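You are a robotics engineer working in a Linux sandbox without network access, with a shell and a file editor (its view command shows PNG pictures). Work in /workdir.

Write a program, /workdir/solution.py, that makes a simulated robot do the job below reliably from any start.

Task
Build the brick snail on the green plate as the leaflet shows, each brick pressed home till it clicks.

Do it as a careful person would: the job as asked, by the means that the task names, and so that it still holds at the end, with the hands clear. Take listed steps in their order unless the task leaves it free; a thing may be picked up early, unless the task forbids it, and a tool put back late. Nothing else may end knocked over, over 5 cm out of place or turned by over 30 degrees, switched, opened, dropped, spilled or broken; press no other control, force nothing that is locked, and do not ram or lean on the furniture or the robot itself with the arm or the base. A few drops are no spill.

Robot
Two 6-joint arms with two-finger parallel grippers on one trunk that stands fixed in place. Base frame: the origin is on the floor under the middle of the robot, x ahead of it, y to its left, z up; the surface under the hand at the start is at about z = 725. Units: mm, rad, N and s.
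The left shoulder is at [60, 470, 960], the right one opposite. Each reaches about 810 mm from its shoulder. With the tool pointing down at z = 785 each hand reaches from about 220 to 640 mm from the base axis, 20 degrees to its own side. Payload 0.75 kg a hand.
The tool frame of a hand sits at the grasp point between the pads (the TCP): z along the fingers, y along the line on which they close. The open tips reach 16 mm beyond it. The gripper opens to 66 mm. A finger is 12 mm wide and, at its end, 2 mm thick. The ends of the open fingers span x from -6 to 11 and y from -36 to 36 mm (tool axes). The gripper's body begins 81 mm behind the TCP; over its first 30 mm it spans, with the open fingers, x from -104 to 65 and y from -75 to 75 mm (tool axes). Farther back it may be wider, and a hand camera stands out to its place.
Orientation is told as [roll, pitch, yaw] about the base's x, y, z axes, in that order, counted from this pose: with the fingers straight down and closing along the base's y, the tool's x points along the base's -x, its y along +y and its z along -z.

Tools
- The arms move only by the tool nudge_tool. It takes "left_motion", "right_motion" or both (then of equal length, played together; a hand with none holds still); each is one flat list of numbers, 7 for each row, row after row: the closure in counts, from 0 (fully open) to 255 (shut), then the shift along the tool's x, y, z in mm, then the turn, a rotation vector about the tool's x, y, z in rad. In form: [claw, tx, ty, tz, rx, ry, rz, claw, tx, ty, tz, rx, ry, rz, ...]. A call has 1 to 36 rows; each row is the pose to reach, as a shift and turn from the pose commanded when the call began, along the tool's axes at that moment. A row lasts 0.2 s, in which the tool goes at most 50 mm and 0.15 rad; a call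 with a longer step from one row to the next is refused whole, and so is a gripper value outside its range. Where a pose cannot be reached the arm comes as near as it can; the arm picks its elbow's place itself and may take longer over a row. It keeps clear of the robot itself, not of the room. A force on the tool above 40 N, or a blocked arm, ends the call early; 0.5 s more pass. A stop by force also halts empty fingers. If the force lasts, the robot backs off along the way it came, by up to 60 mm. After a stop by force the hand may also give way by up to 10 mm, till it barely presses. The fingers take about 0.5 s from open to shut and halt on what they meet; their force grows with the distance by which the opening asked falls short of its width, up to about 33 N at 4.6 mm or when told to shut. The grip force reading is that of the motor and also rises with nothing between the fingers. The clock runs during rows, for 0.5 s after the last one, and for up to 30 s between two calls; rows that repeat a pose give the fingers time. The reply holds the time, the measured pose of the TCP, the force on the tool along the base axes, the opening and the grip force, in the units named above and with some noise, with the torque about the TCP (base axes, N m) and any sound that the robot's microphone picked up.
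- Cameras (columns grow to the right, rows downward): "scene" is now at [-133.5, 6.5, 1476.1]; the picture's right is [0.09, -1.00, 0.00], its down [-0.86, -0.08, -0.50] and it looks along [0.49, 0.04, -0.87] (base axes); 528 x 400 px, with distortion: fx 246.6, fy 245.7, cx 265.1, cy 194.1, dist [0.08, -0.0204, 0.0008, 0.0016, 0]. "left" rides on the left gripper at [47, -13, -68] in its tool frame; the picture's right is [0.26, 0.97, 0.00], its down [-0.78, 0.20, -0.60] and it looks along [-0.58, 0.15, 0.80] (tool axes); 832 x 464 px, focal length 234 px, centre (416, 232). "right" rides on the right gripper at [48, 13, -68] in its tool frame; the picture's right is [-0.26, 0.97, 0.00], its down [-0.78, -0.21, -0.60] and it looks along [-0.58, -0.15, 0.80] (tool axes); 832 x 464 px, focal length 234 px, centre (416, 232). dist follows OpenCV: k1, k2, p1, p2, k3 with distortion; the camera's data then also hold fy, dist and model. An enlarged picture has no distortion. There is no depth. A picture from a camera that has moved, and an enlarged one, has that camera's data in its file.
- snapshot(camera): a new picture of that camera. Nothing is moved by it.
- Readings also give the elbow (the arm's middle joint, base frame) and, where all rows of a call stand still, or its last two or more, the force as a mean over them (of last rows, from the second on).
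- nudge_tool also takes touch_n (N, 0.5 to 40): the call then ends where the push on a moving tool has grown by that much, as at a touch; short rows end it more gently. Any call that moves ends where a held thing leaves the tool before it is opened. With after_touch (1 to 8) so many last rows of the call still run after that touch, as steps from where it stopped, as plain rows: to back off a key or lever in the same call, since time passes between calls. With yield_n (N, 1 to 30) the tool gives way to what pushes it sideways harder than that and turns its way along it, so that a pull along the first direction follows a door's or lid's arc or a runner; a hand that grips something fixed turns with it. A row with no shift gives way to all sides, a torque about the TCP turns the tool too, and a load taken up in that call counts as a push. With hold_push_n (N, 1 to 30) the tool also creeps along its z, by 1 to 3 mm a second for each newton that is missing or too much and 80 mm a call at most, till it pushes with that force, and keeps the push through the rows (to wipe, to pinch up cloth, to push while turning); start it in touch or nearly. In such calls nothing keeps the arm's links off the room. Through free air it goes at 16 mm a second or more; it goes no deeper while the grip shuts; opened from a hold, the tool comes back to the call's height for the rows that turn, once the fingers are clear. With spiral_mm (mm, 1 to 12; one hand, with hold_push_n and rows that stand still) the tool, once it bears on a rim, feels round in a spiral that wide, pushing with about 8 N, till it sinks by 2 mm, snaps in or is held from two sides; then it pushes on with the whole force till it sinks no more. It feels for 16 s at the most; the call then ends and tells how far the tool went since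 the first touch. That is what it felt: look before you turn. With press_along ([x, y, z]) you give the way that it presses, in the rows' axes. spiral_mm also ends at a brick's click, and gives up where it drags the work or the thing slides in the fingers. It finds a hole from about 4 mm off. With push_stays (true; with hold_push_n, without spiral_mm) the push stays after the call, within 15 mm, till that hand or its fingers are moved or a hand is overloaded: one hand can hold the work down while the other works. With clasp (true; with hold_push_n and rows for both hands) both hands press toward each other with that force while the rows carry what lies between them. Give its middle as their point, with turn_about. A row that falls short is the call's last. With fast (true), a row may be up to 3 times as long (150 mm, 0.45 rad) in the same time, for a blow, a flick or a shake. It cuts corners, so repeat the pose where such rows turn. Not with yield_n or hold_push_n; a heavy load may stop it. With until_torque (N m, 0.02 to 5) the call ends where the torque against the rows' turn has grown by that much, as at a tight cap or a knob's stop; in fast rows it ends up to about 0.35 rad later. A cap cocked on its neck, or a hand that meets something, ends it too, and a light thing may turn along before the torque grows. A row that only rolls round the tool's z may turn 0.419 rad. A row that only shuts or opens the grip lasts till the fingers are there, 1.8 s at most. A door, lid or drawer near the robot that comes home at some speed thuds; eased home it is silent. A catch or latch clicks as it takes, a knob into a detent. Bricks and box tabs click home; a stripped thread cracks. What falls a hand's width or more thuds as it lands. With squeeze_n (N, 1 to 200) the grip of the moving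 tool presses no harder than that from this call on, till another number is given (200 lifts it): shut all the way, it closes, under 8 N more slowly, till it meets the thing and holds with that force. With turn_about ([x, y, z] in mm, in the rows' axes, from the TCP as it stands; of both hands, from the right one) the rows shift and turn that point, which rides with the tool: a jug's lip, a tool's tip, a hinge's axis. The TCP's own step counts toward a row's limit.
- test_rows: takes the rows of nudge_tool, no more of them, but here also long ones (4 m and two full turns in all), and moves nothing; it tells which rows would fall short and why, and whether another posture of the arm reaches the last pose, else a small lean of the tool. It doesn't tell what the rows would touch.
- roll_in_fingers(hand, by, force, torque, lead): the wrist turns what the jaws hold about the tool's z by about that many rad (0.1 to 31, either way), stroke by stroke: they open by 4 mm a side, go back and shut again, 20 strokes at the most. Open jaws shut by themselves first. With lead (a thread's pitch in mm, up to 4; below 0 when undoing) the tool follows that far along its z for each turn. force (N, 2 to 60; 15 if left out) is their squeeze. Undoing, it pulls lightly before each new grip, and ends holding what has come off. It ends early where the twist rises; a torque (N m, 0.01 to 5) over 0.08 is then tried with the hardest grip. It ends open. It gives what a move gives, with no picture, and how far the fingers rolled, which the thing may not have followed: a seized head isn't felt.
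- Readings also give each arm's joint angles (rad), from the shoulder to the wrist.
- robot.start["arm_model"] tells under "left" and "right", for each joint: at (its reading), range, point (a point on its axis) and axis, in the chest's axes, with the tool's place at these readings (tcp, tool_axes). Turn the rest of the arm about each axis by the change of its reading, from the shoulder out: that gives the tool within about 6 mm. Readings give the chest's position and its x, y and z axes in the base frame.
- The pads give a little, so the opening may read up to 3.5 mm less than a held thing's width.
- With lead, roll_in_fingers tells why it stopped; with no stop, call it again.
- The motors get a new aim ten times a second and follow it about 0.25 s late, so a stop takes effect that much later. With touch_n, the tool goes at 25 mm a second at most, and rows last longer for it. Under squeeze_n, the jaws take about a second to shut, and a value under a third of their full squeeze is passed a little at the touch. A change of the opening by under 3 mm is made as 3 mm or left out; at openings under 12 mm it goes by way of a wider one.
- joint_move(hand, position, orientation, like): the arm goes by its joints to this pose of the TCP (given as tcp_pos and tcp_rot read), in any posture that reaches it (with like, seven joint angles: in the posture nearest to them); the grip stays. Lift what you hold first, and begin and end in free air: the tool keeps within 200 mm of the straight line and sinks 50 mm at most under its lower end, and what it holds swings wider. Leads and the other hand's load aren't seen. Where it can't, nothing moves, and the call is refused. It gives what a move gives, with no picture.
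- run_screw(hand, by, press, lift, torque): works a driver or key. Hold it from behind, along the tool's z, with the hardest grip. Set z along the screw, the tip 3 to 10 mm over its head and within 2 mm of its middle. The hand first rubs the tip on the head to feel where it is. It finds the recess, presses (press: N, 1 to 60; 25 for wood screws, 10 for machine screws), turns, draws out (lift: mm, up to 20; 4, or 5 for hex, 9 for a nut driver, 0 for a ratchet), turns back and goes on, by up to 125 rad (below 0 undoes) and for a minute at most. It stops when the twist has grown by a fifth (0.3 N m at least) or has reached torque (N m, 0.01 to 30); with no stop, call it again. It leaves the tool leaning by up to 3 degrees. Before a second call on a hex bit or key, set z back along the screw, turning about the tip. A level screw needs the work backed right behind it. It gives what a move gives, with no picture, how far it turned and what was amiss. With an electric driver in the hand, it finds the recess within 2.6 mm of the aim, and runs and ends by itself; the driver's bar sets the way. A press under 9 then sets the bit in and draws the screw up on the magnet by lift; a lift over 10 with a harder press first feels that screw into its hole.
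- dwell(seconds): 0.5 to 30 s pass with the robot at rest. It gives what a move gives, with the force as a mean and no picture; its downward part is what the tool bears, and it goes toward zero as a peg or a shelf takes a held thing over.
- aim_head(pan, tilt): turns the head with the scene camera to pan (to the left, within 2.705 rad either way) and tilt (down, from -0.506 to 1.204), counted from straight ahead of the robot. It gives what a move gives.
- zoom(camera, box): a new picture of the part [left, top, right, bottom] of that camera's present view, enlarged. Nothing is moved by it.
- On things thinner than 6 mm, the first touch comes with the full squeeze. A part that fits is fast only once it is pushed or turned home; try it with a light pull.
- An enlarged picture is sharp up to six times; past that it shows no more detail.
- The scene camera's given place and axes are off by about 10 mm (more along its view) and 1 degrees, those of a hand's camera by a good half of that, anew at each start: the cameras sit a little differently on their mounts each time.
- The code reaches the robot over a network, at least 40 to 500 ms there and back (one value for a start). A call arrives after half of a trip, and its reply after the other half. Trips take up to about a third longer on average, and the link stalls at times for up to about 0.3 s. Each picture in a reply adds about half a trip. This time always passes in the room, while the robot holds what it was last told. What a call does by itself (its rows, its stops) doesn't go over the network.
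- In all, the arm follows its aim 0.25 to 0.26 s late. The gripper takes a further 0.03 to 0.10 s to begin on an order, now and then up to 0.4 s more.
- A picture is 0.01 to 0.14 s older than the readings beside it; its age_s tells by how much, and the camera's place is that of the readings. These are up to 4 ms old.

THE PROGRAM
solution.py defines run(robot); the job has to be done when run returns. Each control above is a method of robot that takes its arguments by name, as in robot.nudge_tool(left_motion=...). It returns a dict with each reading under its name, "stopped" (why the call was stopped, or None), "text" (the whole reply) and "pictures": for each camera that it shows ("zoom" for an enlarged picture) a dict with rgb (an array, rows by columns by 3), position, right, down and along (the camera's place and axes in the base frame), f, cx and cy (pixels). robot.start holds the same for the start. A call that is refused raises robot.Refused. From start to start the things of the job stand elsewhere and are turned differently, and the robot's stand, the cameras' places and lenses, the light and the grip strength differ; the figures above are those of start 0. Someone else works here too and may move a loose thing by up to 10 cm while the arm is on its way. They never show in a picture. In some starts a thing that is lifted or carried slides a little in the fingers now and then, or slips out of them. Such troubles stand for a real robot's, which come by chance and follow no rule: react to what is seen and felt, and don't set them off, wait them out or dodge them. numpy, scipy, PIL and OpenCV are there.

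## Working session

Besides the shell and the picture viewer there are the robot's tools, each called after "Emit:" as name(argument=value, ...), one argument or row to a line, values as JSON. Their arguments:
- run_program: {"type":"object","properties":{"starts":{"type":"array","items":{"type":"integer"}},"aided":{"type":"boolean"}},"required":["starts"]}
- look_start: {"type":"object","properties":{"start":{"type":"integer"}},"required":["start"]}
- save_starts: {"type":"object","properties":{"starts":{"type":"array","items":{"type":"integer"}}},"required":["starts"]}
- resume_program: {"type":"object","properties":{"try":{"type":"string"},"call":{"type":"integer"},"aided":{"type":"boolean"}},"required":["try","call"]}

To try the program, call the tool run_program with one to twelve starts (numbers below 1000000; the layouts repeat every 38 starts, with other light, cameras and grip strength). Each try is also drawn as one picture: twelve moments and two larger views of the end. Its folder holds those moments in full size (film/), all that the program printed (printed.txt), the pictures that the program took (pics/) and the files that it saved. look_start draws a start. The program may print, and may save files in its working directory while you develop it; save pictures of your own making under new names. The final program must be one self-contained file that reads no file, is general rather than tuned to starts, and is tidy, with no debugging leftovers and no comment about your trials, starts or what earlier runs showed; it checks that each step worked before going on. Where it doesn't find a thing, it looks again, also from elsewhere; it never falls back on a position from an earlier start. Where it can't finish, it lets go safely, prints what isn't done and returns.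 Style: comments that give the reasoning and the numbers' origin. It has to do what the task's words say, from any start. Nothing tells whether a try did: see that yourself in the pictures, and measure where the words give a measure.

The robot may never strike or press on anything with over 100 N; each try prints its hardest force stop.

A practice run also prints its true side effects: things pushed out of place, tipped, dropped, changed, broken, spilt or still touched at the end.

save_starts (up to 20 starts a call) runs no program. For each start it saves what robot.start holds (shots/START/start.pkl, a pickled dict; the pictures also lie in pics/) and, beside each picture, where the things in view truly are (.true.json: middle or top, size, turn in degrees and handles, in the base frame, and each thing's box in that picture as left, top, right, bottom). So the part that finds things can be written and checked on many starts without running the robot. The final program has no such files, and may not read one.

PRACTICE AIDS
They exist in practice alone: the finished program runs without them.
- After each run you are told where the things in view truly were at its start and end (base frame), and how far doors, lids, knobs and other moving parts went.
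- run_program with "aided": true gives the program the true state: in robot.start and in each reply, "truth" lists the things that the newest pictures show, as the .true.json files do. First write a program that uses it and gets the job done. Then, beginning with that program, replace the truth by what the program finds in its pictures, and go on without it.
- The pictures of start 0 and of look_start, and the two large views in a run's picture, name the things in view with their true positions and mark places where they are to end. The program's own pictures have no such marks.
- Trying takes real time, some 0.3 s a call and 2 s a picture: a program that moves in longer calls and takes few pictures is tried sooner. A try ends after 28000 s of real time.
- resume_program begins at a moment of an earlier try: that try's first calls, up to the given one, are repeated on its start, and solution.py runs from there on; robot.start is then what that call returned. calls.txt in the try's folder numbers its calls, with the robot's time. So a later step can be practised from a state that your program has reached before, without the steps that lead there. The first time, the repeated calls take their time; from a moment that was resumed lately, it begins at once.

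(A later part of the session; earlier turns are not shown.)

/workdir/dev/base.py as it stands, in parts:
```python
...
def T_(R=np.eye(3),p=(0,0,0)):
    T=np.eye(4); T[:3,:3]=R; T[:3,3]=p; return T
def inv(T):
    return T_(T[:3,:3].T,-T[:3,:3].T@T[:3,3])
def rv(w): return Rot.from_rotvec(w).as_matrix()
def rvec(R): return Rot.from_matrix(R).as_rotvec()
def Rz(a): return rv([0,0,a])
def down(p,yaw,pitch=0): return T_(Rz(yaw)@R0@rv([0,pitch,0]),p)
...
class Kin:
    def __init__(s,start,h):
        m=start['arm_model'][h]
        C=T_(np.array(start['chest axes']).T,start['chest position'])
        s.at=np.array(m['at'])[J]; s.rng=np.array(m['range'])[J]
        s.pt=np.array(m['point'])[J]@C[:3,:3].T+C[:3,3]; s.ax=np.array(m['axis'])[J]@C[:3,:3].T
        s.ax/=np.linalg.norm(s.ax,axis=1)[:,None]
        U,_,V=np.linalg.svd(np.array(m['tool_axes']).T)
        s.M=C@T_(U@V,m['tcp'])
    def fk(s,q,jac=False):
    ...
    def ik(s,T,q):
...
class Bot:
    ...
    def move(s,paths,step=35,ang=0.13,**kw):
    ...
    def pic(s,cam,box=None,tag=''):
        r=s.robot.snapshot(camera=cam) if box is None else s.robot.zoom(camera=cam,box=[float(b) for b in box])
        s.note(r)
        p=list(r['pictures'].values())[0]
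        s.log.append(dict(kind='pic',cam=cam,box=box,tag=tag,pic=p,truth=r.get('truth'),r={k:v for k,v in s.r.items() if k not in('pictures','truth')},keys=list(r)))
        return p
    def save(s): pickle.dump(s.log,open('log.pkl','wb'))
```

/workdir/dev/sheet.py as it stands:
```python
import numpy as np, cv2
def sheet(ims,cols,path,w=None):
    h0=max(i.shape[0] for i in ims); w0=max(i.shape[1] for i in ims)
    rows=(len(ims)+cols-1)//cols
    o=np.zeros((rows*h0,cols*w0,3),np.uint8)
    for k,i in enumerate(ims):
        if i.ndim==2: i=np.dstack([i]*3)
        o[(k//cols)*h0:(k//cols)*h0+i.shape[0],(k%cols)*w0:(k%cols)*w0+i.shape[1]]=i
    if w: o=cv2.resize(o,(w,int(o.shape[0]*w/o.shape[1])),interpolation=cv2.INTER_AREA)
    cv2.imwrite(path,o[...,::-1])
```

View /workdir/pics/a.png

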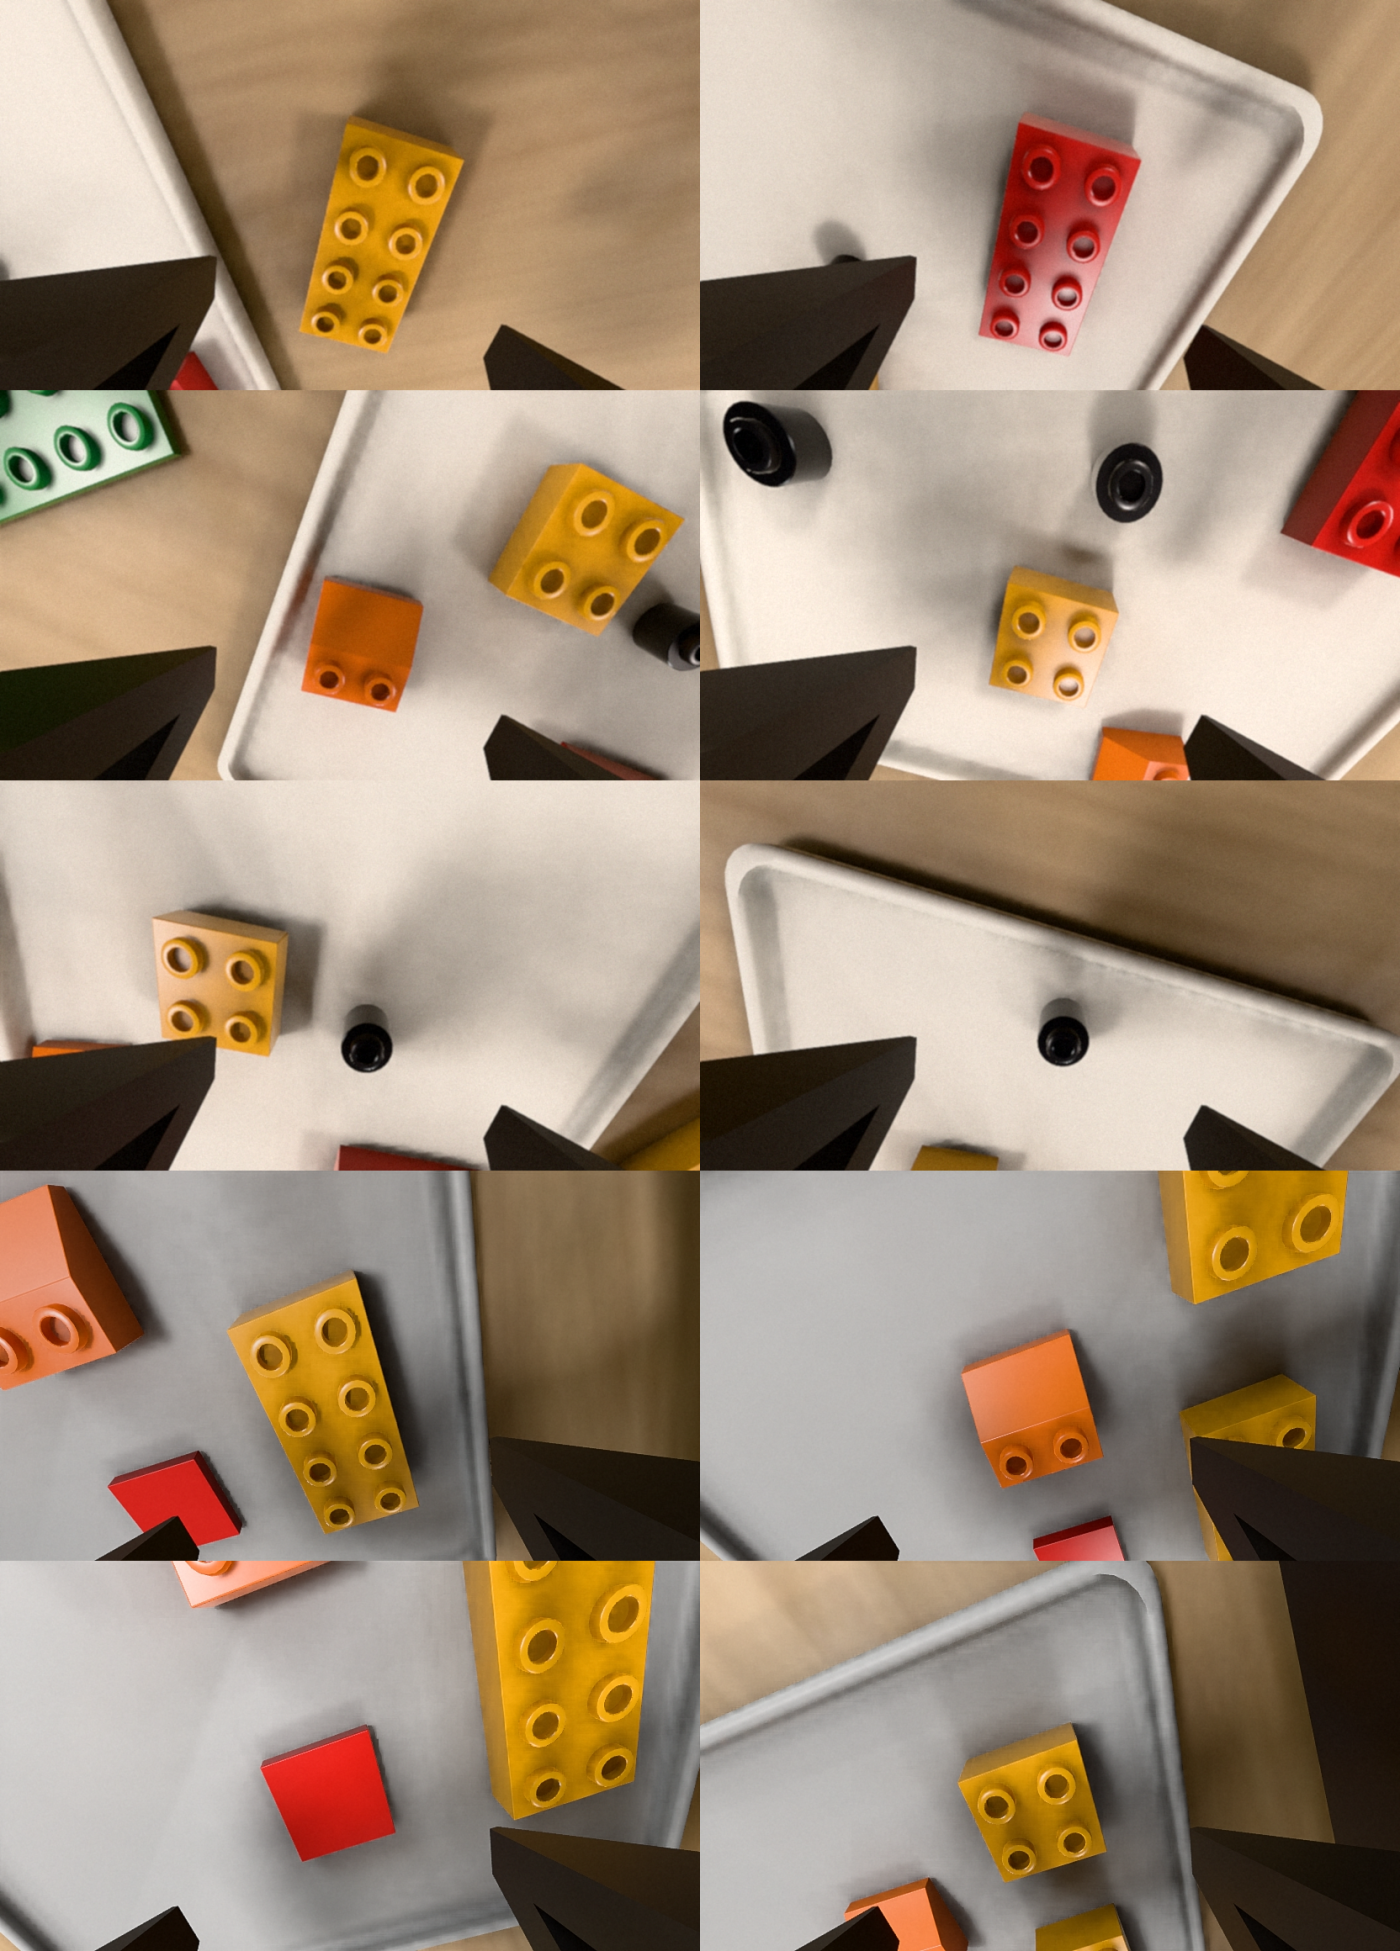

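View /workdir/pics/b.png

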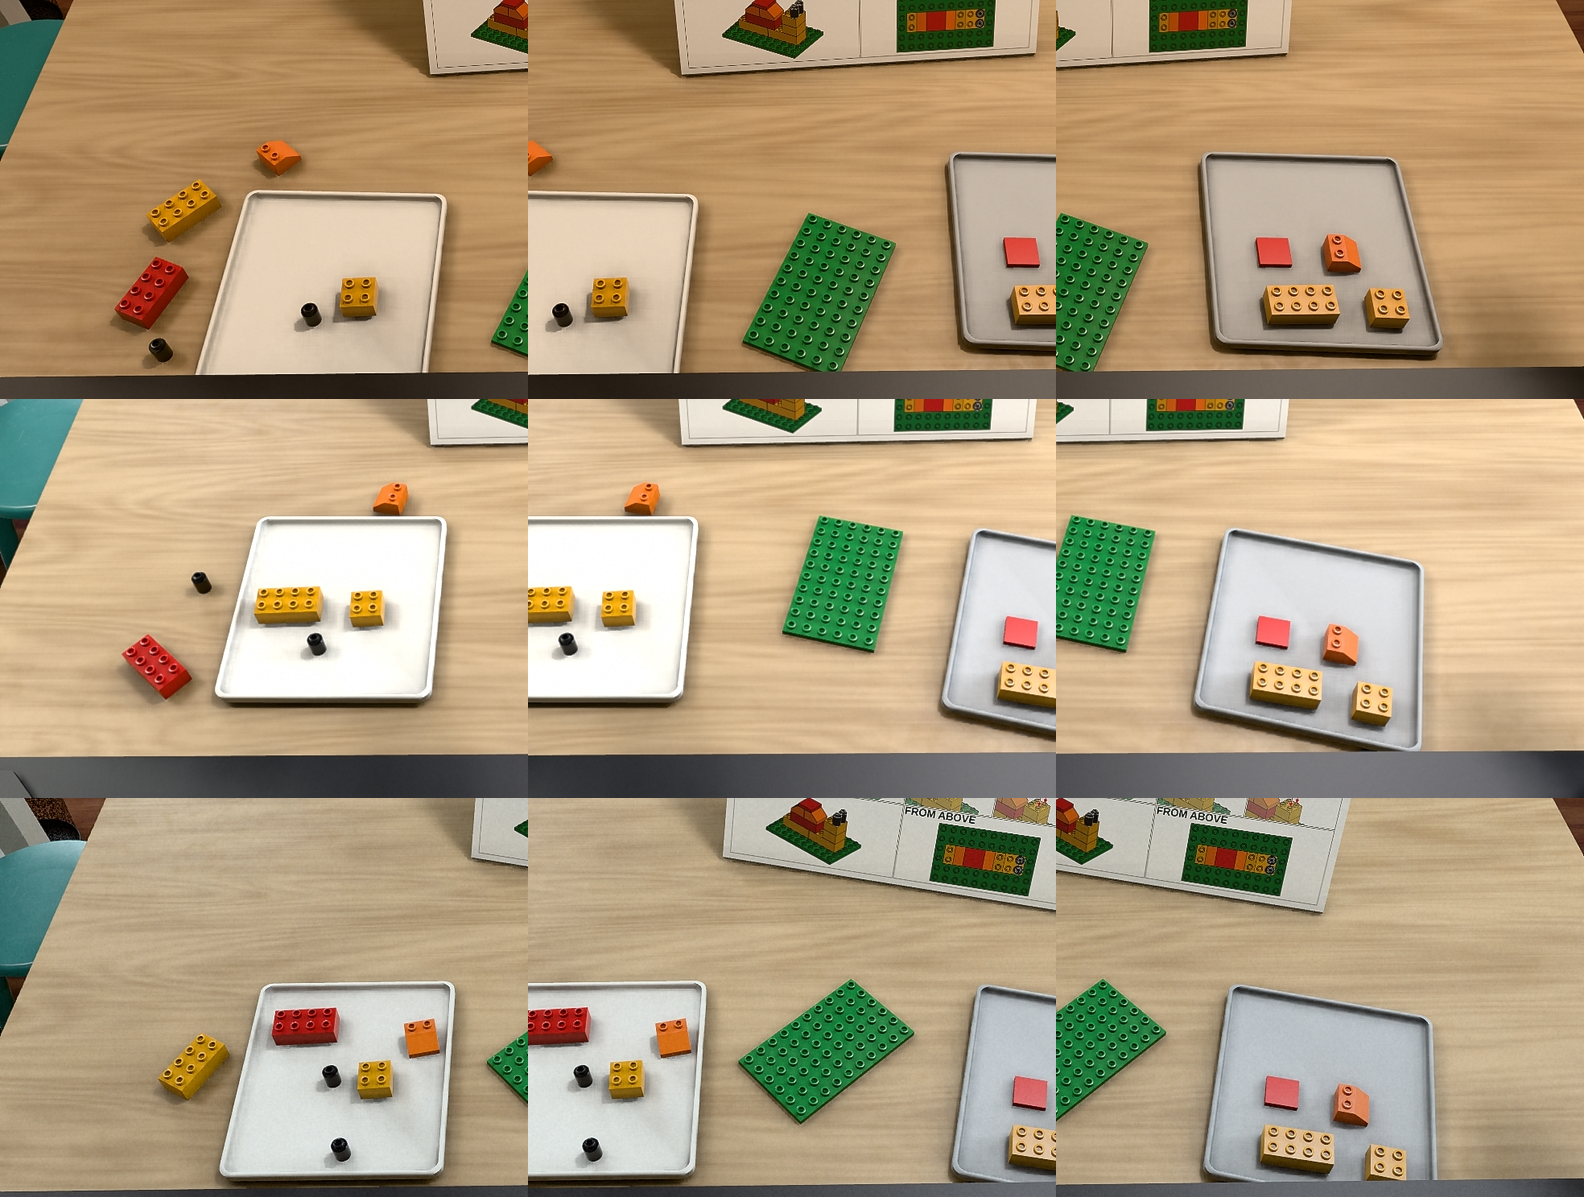

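```bash
cd /workdir; python3 - <<'E'
import sys,pickle; sys.path.insert(0,'dev')
from sheet import *
L=pickle.load(open('runs/004_start13/log.pkl','rb'))
P=[l['pic']['rgb'] for l in L if l['kind']=='pic' and l['box'] and l['cam']!='scene']
z=cv2.imread('runs/003_start0/pics/006_zoom.png')[...,::-1]
cr=[P[6][100:300,250:500],P[8][0:200,560:810],z[0:200,100:350],z[250:450,330:580],P[7][170:370,280:530],P[3][0:200,380:630]]
sheet([cv2.resize(c,None,fx=2,fy=2,interpolation=cv2.INTER_CUBIC) for c in cr],3,'pics/a.png')
E
```

```text
(no output)
```

View /workdir/pics/a.png

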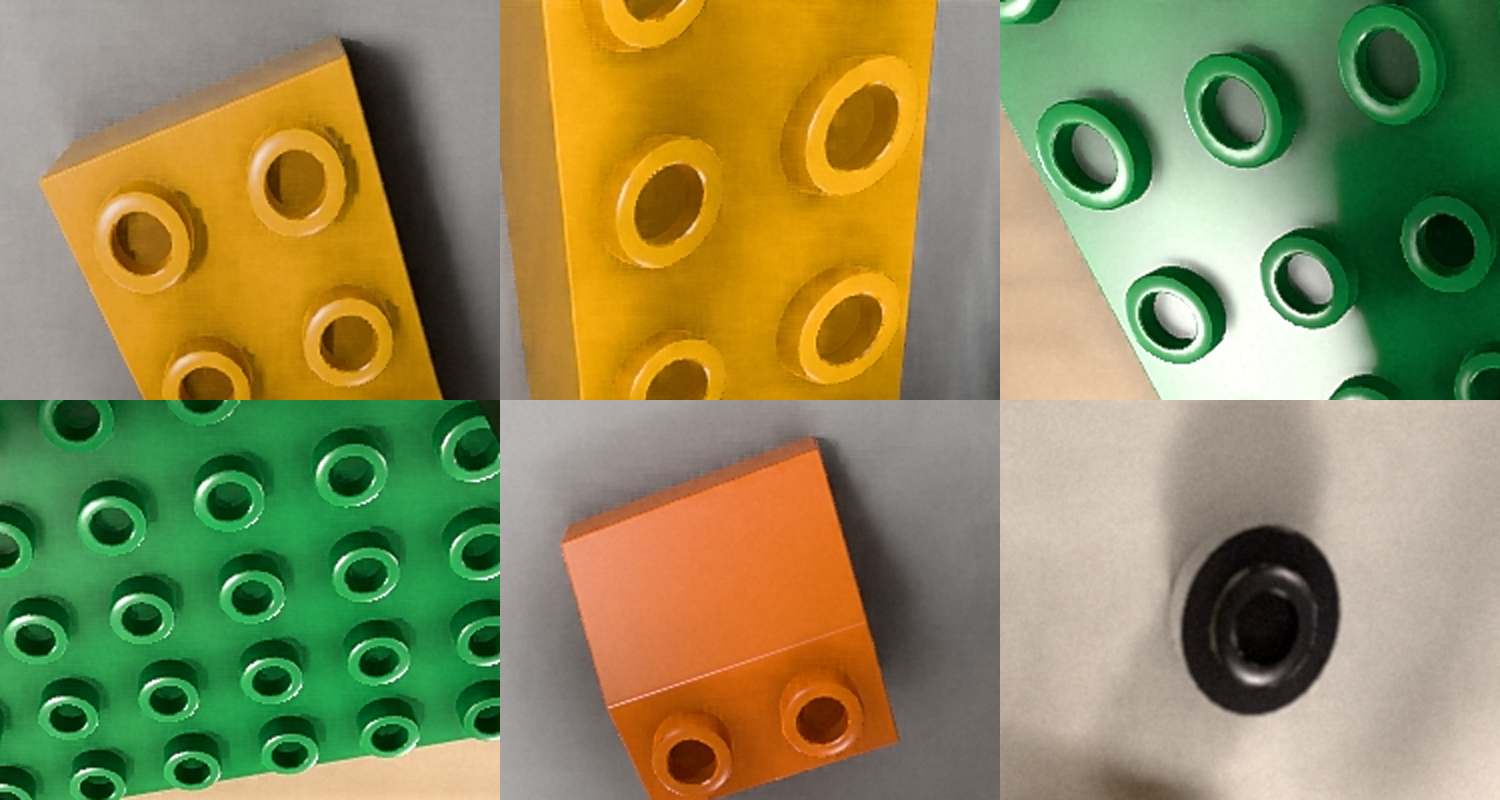

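```bash
cd /workdir; cat > dev/vis.py <<'E'
import numpy as np, cv2
from scipy.spatial import ConvexHull
from base import T_, inv, rv, rvec, Rz
cv2.setNumThreads(1)
PITCH, BRICK_H, PLATE_H, STUD_H, STUD_R, STUD_HOLE = 16.0, 19.2, 6.4, 4.2, 4.8, 3.0
GAP=0.1

def apply(T, P):
    return P @ T[:3, :3].T + T[:3, 3]

def circle(r, z, n, centre=(0, 0)):
    a = (np.arange(n) + 0.5) * 2 * np.pi / n
    out = np.c_[np.cos(a), np.sin(a), np.zeros(n)]
    return out * r + [centre[0], centre[1], z], np.c_[-out[:, 1], out[:, 0], np.zeros(n)], out

class Shape:
    def __init__(self, corners, studs=(), top=0.0, step=1.5, ring=16, round_r=None):
        self.corners = np.array(corners, float)
        self.top = top
        self.studs = np.array(studs, float).reshape(-1, 2)
        hull = ConvexHull(self.corners)
        self.planes = np.unique(hull.equations.round(5) + 0.0, axis=0)
        self.round_r=round_r
        rows = []
        up = np.array([0, 0, 1.0])
        def add(P, D, n1, n2, kind):
            rows.append(np.c_[P, *(np.broadcast_to(v, P.shape) for v in (D, n1, n2)), np.full(len(P), kind)])
        if round_r:
            P, D, N = circle(round_r, top, 40); add(P, D, N, up, 0)
            P, D, N = circle(round_r, 0, 40); add(P, D, N, -up, 0)
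        else:
            on = np.abs(self.corners @ self.planes[:, :3].T + self.planes[:, 3]) < 1e-2
            for i in range(len(self.planes)):
                for j in range(i):
                    ends = self.corners[on[:, i] & on[:, j]]
                    if len(ends) == 2:
                        d = ends[1] - ends[0]
                        n = max(2, int(np.linalg.norm(d) / step))
                        add(ends[0] + np.outer((np.arange(n) + 0.5) / n, d), d / np.linalg.norm(d),
                            self.planes[i, :3], self.planes[j, :3], 0)
        for c in self.studs:
            P, D, N = circle(STUD_R, top + STUD_H, ring, c); add(P, D, up, up, 1)
            P, D, N = circle(STUD_HOLE, top + STUD_H, ring*3//4, c); add(P, D, up, up, 2)
        e = np.vstack(rows)
        self.P, self.D, self.n1, self.n2, self.kind = e[:, :3], e[:, 3:6], e[:, 6:9], e[:, 9:12], e[:, 12]

    def edges(self, eye):
        v = eye - self.P
        v /= np.linalg.norm(v, axis=1)[:, None]
        a, b = (v * self.n1).sum(1), (v * self.n2).sum(1)
        seen = np.maximum(a, b) > 0.03
        P, D, kind = self.P[seen], self.D[seen], self.kind[seen]
        if self.round_r:
            d = np.hypot(*eye[:2])
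            if d > 1.5 * self.round_r:
                z = np.arange(1, self.top, 1.5)
                for s in (1, -1):
                    t = np.arctan2(eye[1], eye[0]) + s * np.arccos(self.round_r / d)
                    P = np.r_[P, np.c_[0 * z + self.round_r * np.cos(t), 0 * z + self.round_r * np.sin(t), z]]
                    D = np.r_[D, np.tile([0, 0, 1.0], (len(z), 1))]
                    kind = np.r_[kind, 0 * z]
        if len(self.studs):
            body = np.flatnonzero((kind == 0) & (P[:, 2] > self.top - 0.1))
            ray = (eye - P[body]) / (eye[2] - P[body, 2:3])
            hid = np.zeros(len(body), bool)
            for h in (STUD_H * 0.6, STUD_H):
                at = (P[body] + ray * h)[:, None, :2]
                hid |= (np.linalg.norm(at - self.studs, axis=2) < STUD_R + 0.3).any(1)
            keep = np.ones(len(P), bool); keep[body[hid]] = False
            P, D, kind = P[keep], D[keep], kind[keep]
        return P, D, kind

    def hides(self, eye, P, grow=0.0):
        n, d = self.planes[:, :3], self.planes[:, 3] - grow
        a, b = P @ n.T + d, eye @ n.T + d
        with np.errstate(divide='ignore', invalid='ignore'):
            t = a / (a - b)
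        enter = np.where((a > 0) & (b <= 0), t, 0).max(1)
        leave = np.where((a <= 0) & (b > 0), t, 1).min(1)
        return (enter < leave - 1e-4) & ~((a > 0) & (b > 0)).any(1)

def block(nx, ny, h, studs=True, **kw):
    x, y = nx * PITCH / 2 - GAP, ny * PITCH / 2 - GAP
    grid = [((i - (nx - 1) / 2) * PITCH, (j - (ny - 1) / 2) * PITCH) for i in range(nx) for j in range(ny)]
    return Shape([(a * x, b * y, z) for a in (-1, 1) for b in (-1, 1) for z in (0, h)], grid if studs else (), h, **kw)

LIP=3.6
def slope():
    e = PITCH - GAP
    side = [(-e, 0), (e, 0), (e, LIP), (0, BRICK_H), (-e, BRICK_H)]
    return Shape([(x, y, z) for x, z in side for y in (-e, e)], [(-8, -8), (-8, 8)], BRICK_H)

def round_brick():
    r = PITCH / 2 - GAP
    return Shape(np.r_[circle(r, 0, 16)[0], circle(r, BRICK_H, 16)[0]], [(0, 0)], BRICK_H, round_r=r)

def shapes():
    return dict(plate=block(10, 6, PLATE_H, step=2.5, ring=12), long=block(4, 2, BRICK_H), square=block(2, 2, BRICK_H),
              tile=block(2, 2, PLATE_H, studs=False), slope=slope(), round=round_brick())
SHAPES=shapes()

class View:
    def __init__(self, pic):
        self.rgb = pic['rgb']
        self.f, self.c = pic['f'], np.array([pic['cx'], pic['cy']]) - 0.5
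        U, _, V = np.linalg.svd(np.c_[pic['right'], pic['down'], pic['along']])
        self.T = T_(U @ V, pic['position'])
        self.size = np.array(self.rgb.shape[1::-1])
        self.tone = cv2.GaussianBlur(np.log(self.rgb.astype(np.float32) + 25), (0, 0), 0.8)
        self.blockers = []
    def project(self, P):
        return P[..., :2] / np.maximum(P[..., 2:], 1) * self.f + self.c
    def ray(self, uv):
        uv = np.asarray(uv, float)
        return np.concatenate([(uv - self.c) / self.f, np.ones(uv.shape[:-1] + (1,))], -1)

def visible(view, parts, X, others=()):
    """Edge points of the parts [(shape, pose in the model)] at pose X in the camera: points and tangents in the model's frame."""
    eye = inv(X)[:3, 3]
    out = []
    for k, (shape, A) in enumerate(parts):
        P, D, kind = shape.edges(apply(inv(A), eye))
        out.append(np.c_[apply(A, P), D @ A[:3, :3].T, kind, np.full(len(P), k)])
    e = np.vstack(out)
    Pc = apply(X, e[:, :3])
    uv = view.project(Pc)
    e = e[(Pc[:, 2] > 15) & (uv > 3).all(1) & (uv < view.size - 4).all(1)]
    if len(parts) > 1:
        for k, (shape, A) in enumerate(parts):
            B = inv(A)
            e = e[(e[:, 7] == k) | ~shape.hides(apply(B, eye), apply(B, e[:, :3]), -0.05)]
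    for shape, Y, grow in list(view.blockers) + list(others):
        B = inv(Y)
        e = e[~shape.hides(B[:3, 3], apply(B @ X, e[:, :3]), grow)]
    return e

def twist(x):
    return T_(rv(x[3:]), x[:3])
def untwist(T):
    return np.r_[T[:3, 3], rvec(T[:3, :3])]

def probe(view, e, X, reach):
    Pc, Dc = apply(X, e[:, :3]), e[:, 3:6] @ X[:3, :3].T
    uv = view.project(Pc)
    t = view.project(Pc + 0.1 * Dc) - uv
    t /= np.linalg.norm(t, axis=1)[:, None] + 1e-9
    n = np.c_[-t[:, 1], t[:, 0]]
    s = np.arange(-reach - 2, reach + 3)
    prof = 0
    for along in (-1, 0, 1):
        at = (uv[:, None] + n[:, None] * s[None, :, None] + t[:, None] * along).astype(np.float32)
        prof = prof + cv2.remap(view.tone, at[..., 0], at[..., 1], cv2.INTER_LINEAR, borderMode=cv2.BORDER_REPLICATE) / 3
    g = np.linalg.norm(prof[:, 2:] - prof[:, :-2], axis=2) / 2
    l, m, r = g[:, :-2], g[:, 1:-1], g[:, 2:]
    peak = (m >= l) & (m > r)
    where = s[2:-2] + np.clip(0.5 * (l - r) / np.minimum(l - 2 * m + r, -1e-9), -0.5, 0.5)
    strength = np.where(peak, m ** 2 / (m ** 2 + 0.04 ** 2), 0)
    gr = (np.c_[n, -(n * Pc[:, :2]).sum(1) / Pc[:, 2]] * (view.f / Pc[:, 2:])) @ X[:3, :3]
    return where, strength, np.c_[gr, np.cross(e[:, :3], gr)]

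class Fit: pass

def fit(view, parts, X, sigma, spreads=(2.0, 1.0, 0.5, 0.3), prior=None, others=(), kinds=None):
    """spreads in mm"""
    prior = X if prior is None else prior
    W = np.diag(1 / np.asarray(sigma, float) ** 2)
    out = Fit(); out.X, out.score, out.count, out.info = X, 0.0, 0, np.zeros((6,6))
    for spread in spreads:
        e = visible(view, parts, X, others)
        if kinds is not None: e = e[np.isin(e[:, 6], kinds)]
        if len(e) < 12:
            return out
        scale = view.f / np.median(apply(X, e[:, :3])[:, 2])
        px = max(0.6, spread * scale)
        where, strength, Jac = probe(view, e, X, int(np.ceil(2.5 * px)) + 1)
        x, off = np.zeros(6), untwist(inv(prior) @ X)
        for _ in range(5):
            d = where - (Jac @ x)[:, None]
            w = strength * np.exp(-0.5 * (d / px) ** 2)
            total = w.sum(1)
            aim = (w * where).sum(1) / (total + 1e-9)
            trust = total / (total + 0.15)
            H = (Jac.T * trust) @ Jac / (4 * px) ** 2
            x = np.linalg.solve(H + W, (Jac.T * trust) @ aim / (4 * px) ** 2 - W @ off)
        X = X @ twist(x)
    out.X, out.e, out.hit, out.info = X, e, w.max(1), H
    out.score, out.count = float(out.hit.mean()), len(e)
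    out.res = (aim - Jac @ x) / scale; out.trust=trust; out.J=Jac
    return out

def draw(view, parts, X, img=None, col=(0, 0, 255), others=(), k=1):
    img = cv2.resize(view.rgb, None, fx=k, fy=k, interpolation=cv2.INTER_CUBIC) if img is None else img
    e = visible(view, parts, X, others)
    for p in (view.project(apply(X, e[:, :3])) + 0.5) * k - 0.5:
        cv2.circle(img, (int(p[0] * 8), int(p[1] * 8)), 6, col, -1, cv2.LINE_AA, 3)
    return img

def flat_view(view, X, z, half, scale):
    """The picture laid out on the plane z of the frame X, +-half mm."""
    n = int(half * scale)
    A = np.array([[1 / scale, 0, -n / scale], [0, 1 / scale, -n / scale], [0, 0, z], [0, 0, 1]])
    K = np.array([[view.f, 0, view.c[0]], [0, view.f, view.c[1]], [0, 0, 1]])
    H = K @ (X @ A)[:3]
    def warp(img, **kw):
        return cv2.warpPerspective(img, H, (2 * n + 1, 2 * n + 1), flags=cv2.INTER_LINEAR | cv2.WARP_INVERSE_MAP, **kw)
    return warp, n

def free_mask(view):
    m = np.ones(view.rgb.shape[:2], np.uint8)
    for shape, Y, grow in view.blockers:
        pts = view.project(apply(Y, shape.corners))
        hull = cv2.convexHull(np.clip(pts, -5000, 5000).astype(np.int32))
        cv2.fillConvexPoly(m, hull, 0)
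        cv2.polylines(m, [hull], True, 0, 7)
    return m

def search(view, parts, X, reach, yaws, colour=None, blur=0.8, keep=3, others=()):
    top = max(s.top + A[2, 3] for s, A in parts[:1])
    radius = max(np.linalg.norm(apply(A, s.corners)[:, :2], axis=1).max() for s, A in parts)
    eye = inv(X)[:3, 3]
    scale = float(np.clip(view.f / np.linalg.norm(eye), 0.8, 1.6 / blur))
    pad = radius + 6 + 25 * np.hypot(*eye[:2]) / (eye[2] - top)
    warp, n = flat_view(view, X, top, pad + reach, scale)
    m = int(pad * scale)
    tone = cv2.GaussianBlur(warp(view.tone, borderMode=cv2.BORDER_REPLICATE), (0, 0), 0.6)
    free = cv2.erode(warp(free_mask(view)), np.ones((3, 3), np.uint8)).astype(np.float32)
    gx, gy = (cv2.Sobel(tone, -1, *d, ksize=3, scale=1 / 8) for d in ((1, 0), (0, 1)))
    xx, yy, xy = (gx * gx).sum(2), (gy * gy).sum(2), (gx * gy).sum(2)
    field = np.dstack([xx - yy, 2 * xy]) * (free / (xx + yy + 0.04 ** 2))[..., None]
    field = cv2.GaussianBlur(field, (0, 0), blur * scale * 0.6)
    tint = None if colour is None else (warp(colour) * 2 - 1) * free
    found = []
    def onto(P):
        return (eye + (P - eye) * ((top - eye[2]) / (P[:, 2:] - eye[2])))[:, :2] * scale + m
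    for yaw in yaws:
        Z = T_(Rz(yaw))
        e = visible(view, parts, X @ Z, others)
        if len(e) < 12: continue
        P, D = apply(Z, e[:, :3]), e[:, 3:6] @ Z[:3, :3].T
        uv = onto(P)
        t = onto(P + 0.1 * D) - uv
        a = 2 * np.arctan2(t[:, 1], t[:, 0])
        ij = np.clip(uv.round().astype(int), 0, 2 * m)
        pattern = np.zeros((2 * m + 1, 2 * m + 1, 2), np.float32)
        np.add.at(pattern, (ij[:, 1], ij[:, 0]), -np.c_[np.cos(a), np.sin(a)] / len(e))
        score = cv2.matchTemplate(field, pattern, cv2.TM_CCORR)
        if tint is not None:
            body = np.zeros(pattern.shape[:2], np.uint8)
            for s, A in parts:
                cv2.fillConvexPoly(body, cv2.convexHull(onto(apply(Z @ A, s.corners)).round().astype(np.int32)), 1)
            k = 2 * int(4 * scale) + 1
            rim = cv2.dilate(body, np.ones((k, k), np.uint8)) - body
            score += 0.25 * cv2.matchTemplate(tint, (body / body.sum() - rim / rim.sum()).astype(np.float32), cv2.TM_CCORR)
        _, best, _, at = cv2.minMaxLoc(score)
        found.append((best, X @ T_(Rz(yaw), [*((np.array(at) - (n - m)) / scale), 0])))
    found.sort(key=lambda c: -c[0])
    return found[:keep]
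E
cat > dev/t1.py <<'E'
import sys,pickle,time; sys.path.insert(0,'dev')
from sheet import *
from vis import *
from base import *
ims=[]
parts=[(SHAPES['plate'],np.eye(4))]
for s in (1,5,13):
    L=pickle.load(open(f'runs/004_start{s}/log.pkl','rb'))
    pl=[t for t in L[1]['truth'] if 'plate' in t['name']][0]
    W=T_(Rz(np.radians(pl['yaw'])),[*pl['centre'][:2],725])
    for l in L:
        if l['kind']=='pic' and l['tag']=='plate':
            t0=time.time()
            v=View(l['pic']); X=inv(v.T)@W
            c=v.rgb.astype(np.float32); green=np.clip((c[...,1]-c[...,0])/(c[...,1]+20)*10,0,1)
            cand=search(v,parts,X,30,np.radians(np.arange(-8,9,2)),green,blur=1.5)
            best=None
            for sc,Y in cand:
                f=fit(v,parts,Y,[20,20,20,.1,.1,.1],(5,4,3,2),kinds=[0])
                f=fit(v,parts,f.X,[20,20,20,.1,.1,.1],(1.5,1,1,.5,.3,.3))
                if best is None or f.score>best.score: best=f
            f=best
            Ct=W@inv(f.X)
            print(s,l['cam'],round(cand[0][0],2),round(f.score,2),f.count,'dp',np.round(Ct[:3,3]-v.T[:3,3],1),'dr',np.round(np.degrees(rvec(Ct[:3,:3]@v.T[:3,:3].T)),2),np.round(np.array(l['r'][l['cam']+'_joint angles'])[J],2),round(time.time()-t0,2))
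            ims.append(draw(v,parts,f.X))
sheet(ims[::4][:8],2,'pics/a.png')
E
python3 dev/t1.py
```

```text
1 left 0.85 0.59 1456 dp [-7.3 -7.4  0.6] dr [-2.52 -0.95  5.99] [ 1.1   0.81  0.9  -0.    1.43  1.1 ] 0.25
1 left 0.82 0.56 1272 dp [-14.6  -7.7  -2.2] dr [-2.36 -2.47  6.02] [ 1.1   0.89  0.98 -0.    1.26  0.31] 0.22
1 left 0.82 0.56 1434 dp [-13.2  -6.7   0.4] dr [-1.27 -1.28  5.94] [ 1.15  0.82  1.04 -0.    1.31 -0.34] 0.23
1 left 0.59 0.47 1486 dp [ -3.1 -14.4   2. ] dr [-0.62 -0.23  5.94] [ 1.17  0.56  1.49 -0.01  1.13  1.18] 0.23
1 left 0.9 0.3 1529 dp [ -6.9 -18.2  13.4] dr [ 1.33 -1.17  6.09] [ 1.1   0.86  1.   -0.    1.27  1.8 ] 0.26
1 right 0.72 0.51 1410 dp [ 4.9 -5.   1.1] dr [-0.52  1.71  0.53] [ 1.05  0.62  1.25 -0.    1.26  1.05] 0.29
1 right 0.72 0.49 1414 dp [ 3.  -4.7  1.5] dr [-0.61  1.04  0.06] [ 1.05  0.71  1.31 -0.    1.1   0.26] 0.23
1 right 0.71 0.27 1462 dp [-6.8 10.2 18.3] dr [-5.29  1.12 -3.23] [ 1.11  0.65  1.35 -0.    1.16 -0.38] 0.24
1 right 0.48 0.24 1494 dp [ -7.  -23.2   1. ] dr [ 2.54 -0.5  -0.82] [ 1.13  0.41  1.72 -0.    1.03  1.13] 0.24
1 right 0.68 0.51 1328 dp [ 4.6 -6.8  0.5] dr [-0.46  1.29 -0.05] [ 1.06  0.7   1.31 -0.    1.13  1.75] 0.22
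5 left 0.58 0.5 1491 dp [ 1.4 -2.6  6.1] dr [ 3.01  2.32 -0.68] [0.94 0.89 0.75 0.   1.5  0.94] 0.23
5 left 0.54 0.54 1551 dp [-1.6  4.7  8.1] dr [ 2.87  2.09 -0.6 ] [ 0.95  0.94  0.86 -0.    1.32  0.16] 0.26
5 left 0.57 0.5 1546 dp [-0.6  8.9  6.3] dr [ 2.44  1.72 -0.56] [ 0.98  0.94  0.82 -0.    1.41 -0.51] 0.26
5 left 0.42 0.39 1483 dp [-0.8 -0.2  3.8] dr [ 2.67  1.46 -0.66] [ 0.99  0.81  1.03 -0.    1.33  0.98] 0.24
5 left 0.57 0.49 1333 dp [ 3.2 -1.5  1.3] dr [ 2.3   1.47 -0.41] [0.95 0.93 0.87 0.   1.34 1.64] 0.23
5 right 0.74 0.33 1285 dp [11.  -3.2  4.4] dr [-1.99 -0.05  0.93] [0.86 0.86 0.81 0.   1.47 0.86] 0.22
5 right 0.77 0.66 1376 dp [ 5.1 -5.6  3.5] dr [ 0.02 -0.31  0.98] [ 0.86  0.92  0.91 -0.    1.3   0.06] 0.24
5 right 0.85 0.55 1529 dp [4.1 1.5 6.1] dr [-1.13 -0.78  1.02] [ 0.9   0.84  1.02 -0.    1.31 -0.6 ] 0.24
5 right 0.77 0.45 1547 dp [ 1.5 -3.5  7. ] dr [-2.02  0.04  1.15] [ 0.89  0.56  1.48 -0.    1.13  0.88] 0.24
5 right 0.76 0.54 1358 dp [-2.5 -7.1  5.5] dr [-0.41 -0.45  0.82] [ 0.86  0.9   0.92 -0.    1.31  1.55] 0.23
13 left 0.78 0.5 1462 dp [2.9 4.4 3.6] dr [-0.99  1.99 -1.8 ] [0.99 0.89 0.74 0.   1.51 0.98] 0.24
13 left 0.8 0.51 1430 dp [-0.6  4.1  2.1] dr [-1.3   1.13 -1.41] [0.99 0.95 0.85 0.   1.32 0.19] 0.25
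13 left 0.75 0.49 1450 dp [-1.1  5.3  1.7] dr [-1.28  1.71 -1.58] [ 1.03  0.95  0.82  0.    1.42 -0.46] 0.26
13 left 0.47 0.35 1486 dp [6.  3.5 6.2] dr [-0.62  2.84 -1.74] [1.04 0.63 1.34 0.   1.19 1.03] 0.25
13 left 0.84 0.49 1462 dp [4.2 5.1 2.9] dr [-1.22  1.83 -1.47] [0.99 0.94 0.86 0.   1.34 1.68] 0.23
13 right 0.67 0.64 1457 dp [ 3.9  3.7 -0.4] dr [ 2.31  3.12 -0.95] [0.95 0.8  0.93 0.   1.42 0.95] 0.22
13 right 0.61 0.58 1462 dp [-0.6  5.6 -2.2] dr [ 1.37  3.1  -1.57] [ 0.95  0.88  1.   -0.    1.26  0.16] 0.25
13 right 0.59 0.53 1518 dp [-11.1  -1.3  -5.4] dr [ 2.59  1.01 -1.78] [ 1.    0.8   1.09 -0.01  1.28 -0.5 ] 0.26
13 right 0.48 0.59 1506 dp [ 1.9  2.6 -3.2] dr [ 2.72  2.57 -2.41] [ 1.    0.53  1.52 -0.    1.11  0.99] 0.23
13 right 0.58 0.61 1255 dp [ 15.9 -11.6  -1.1] dr [ 2.22  1.98 -1.54] [ 0.96  0.86  1.01 -0.    1.27  1.65] 0.23
```

View /workdir/pics/a.png

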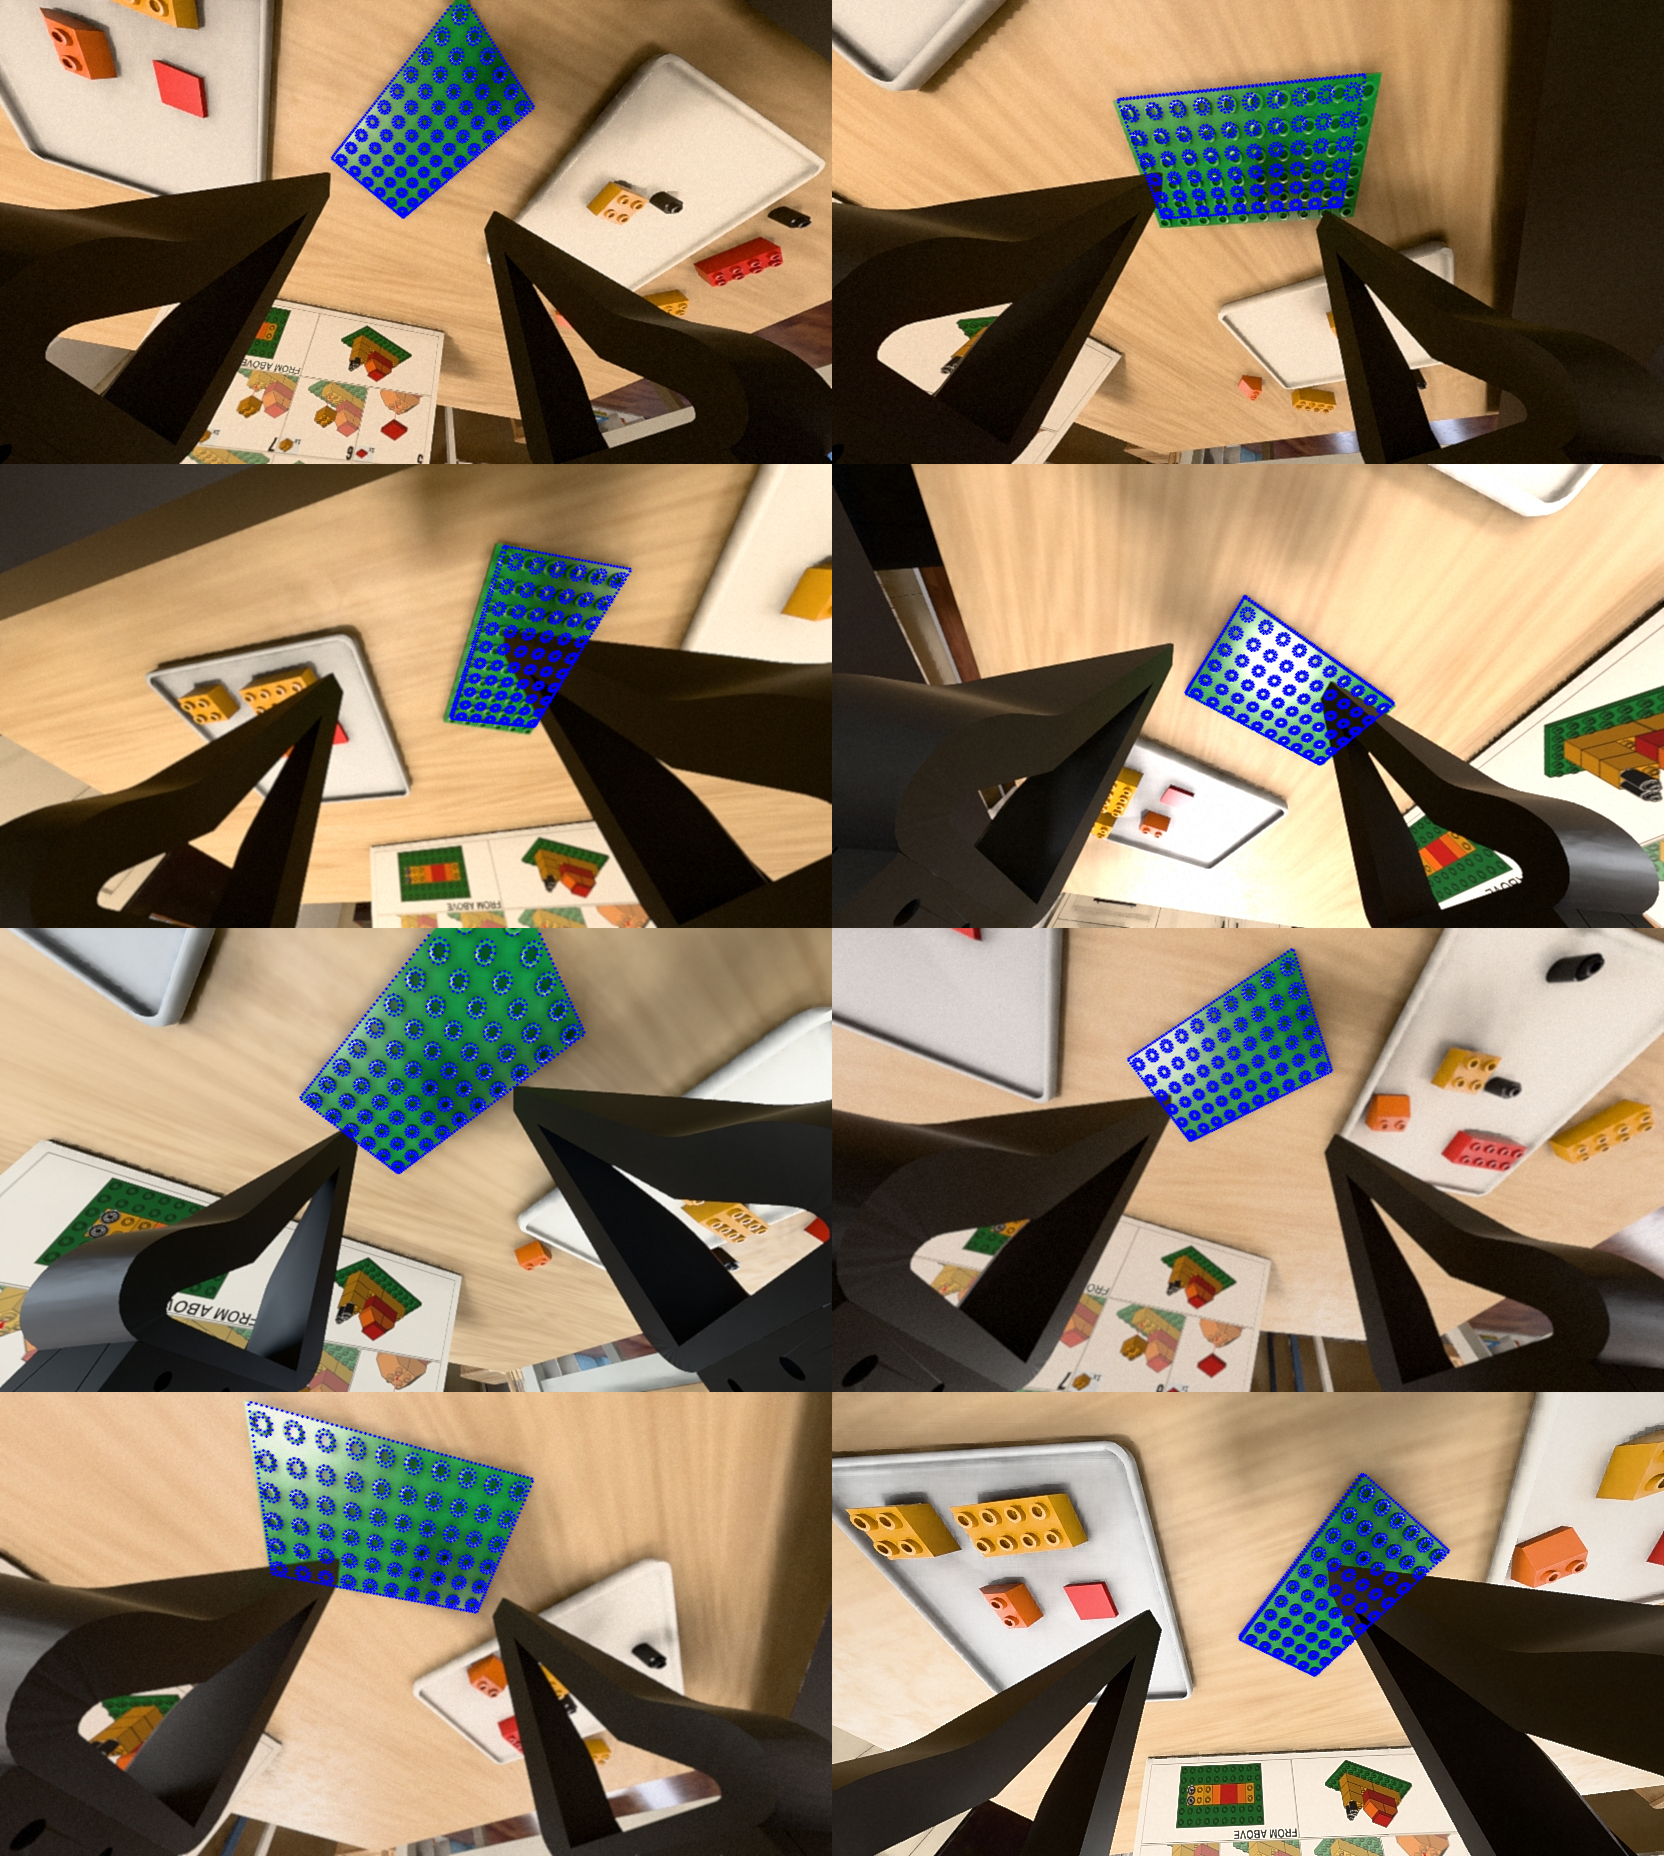

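```bash
cd /workdir; cat > solution.py <<'E'
import sys; sys.path.insert(0,'/workdir/dev')
from base import *
def run(robot):
    t0=time.time()
    b=Bot(robot)
    b.move({'left':[down([300,480,1000],0)],'right':[down([300,-480,1000],0)]})
    b.r=robot.aim_head(pan=0,tilt=0.95)
    p=b.pic('scene',tag='scene'); TR=b.truth
    pl=[t for t in TR if 'plate' in t['name']][0]; c=np.array(pl['centre'])
    for h,sg in (('left',1),('right',-1)):
        tr=[t for t in TR if ('white' if sg>0 else 'grey') in t['name']][0]
        P=np.array(tr['centre'])+[-30,0,0]; P[2]=800
        T=down(P,0); b.move({h:[T,T]})
        for claw in (0,70,130,190,255):
            b.claw[h]=claw; b.move({h:[T,T]}); b.pic(h,tag='finger'); b.pic(h,[276,140,556,296],tag='fingerzoom')
        b.claw[h]=0
        sh=np.array([60,470*sg])
        def near(P,rmax=560):
            P=np.array(P,float); d=P[:2]-sh; n=np.linalg.norm(d)
            if n>rmax: P[:2]=sh+d*rmax/n
            return P
        T=down(near(c+[0,0,90]),0)
        b.move({h:[T,T]})
        k=b.kin[h]; q0=k.ik(T,b.q(h))
        for j in range(6):
            for s in (1,-1):
                q=q0.copy(); q[j]+=s*0.06
                b.move({h:[k.fk(q),k.fk(q),T,T]}); b.pic(h,tag=f'play {j} {s}')
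        for trial in range(4):
            q=q0+np.random.default_rng(trial).choice([-0.04,0.04],6)
            amp=np.array([0.012,0.012,0.012,0.02,0.02,0.02])
            b.move({h:[k.fk(q),k.fk(q),T,T]}); b.pic(h,tag=f'plain {trial}')
            b.move({h:[k.fk(q0+amp*a*(-1)**i) for i,a in enumerate(np.linspace(1,0.1,10))]+[T]}); b.pic(h,tag=f'dither {trial}')
        T=down([300,480*sg,1000],0); b.move({h:[T]})
    b.save()
    print(time.time()-t0)
E
```

```text
(no output)
```

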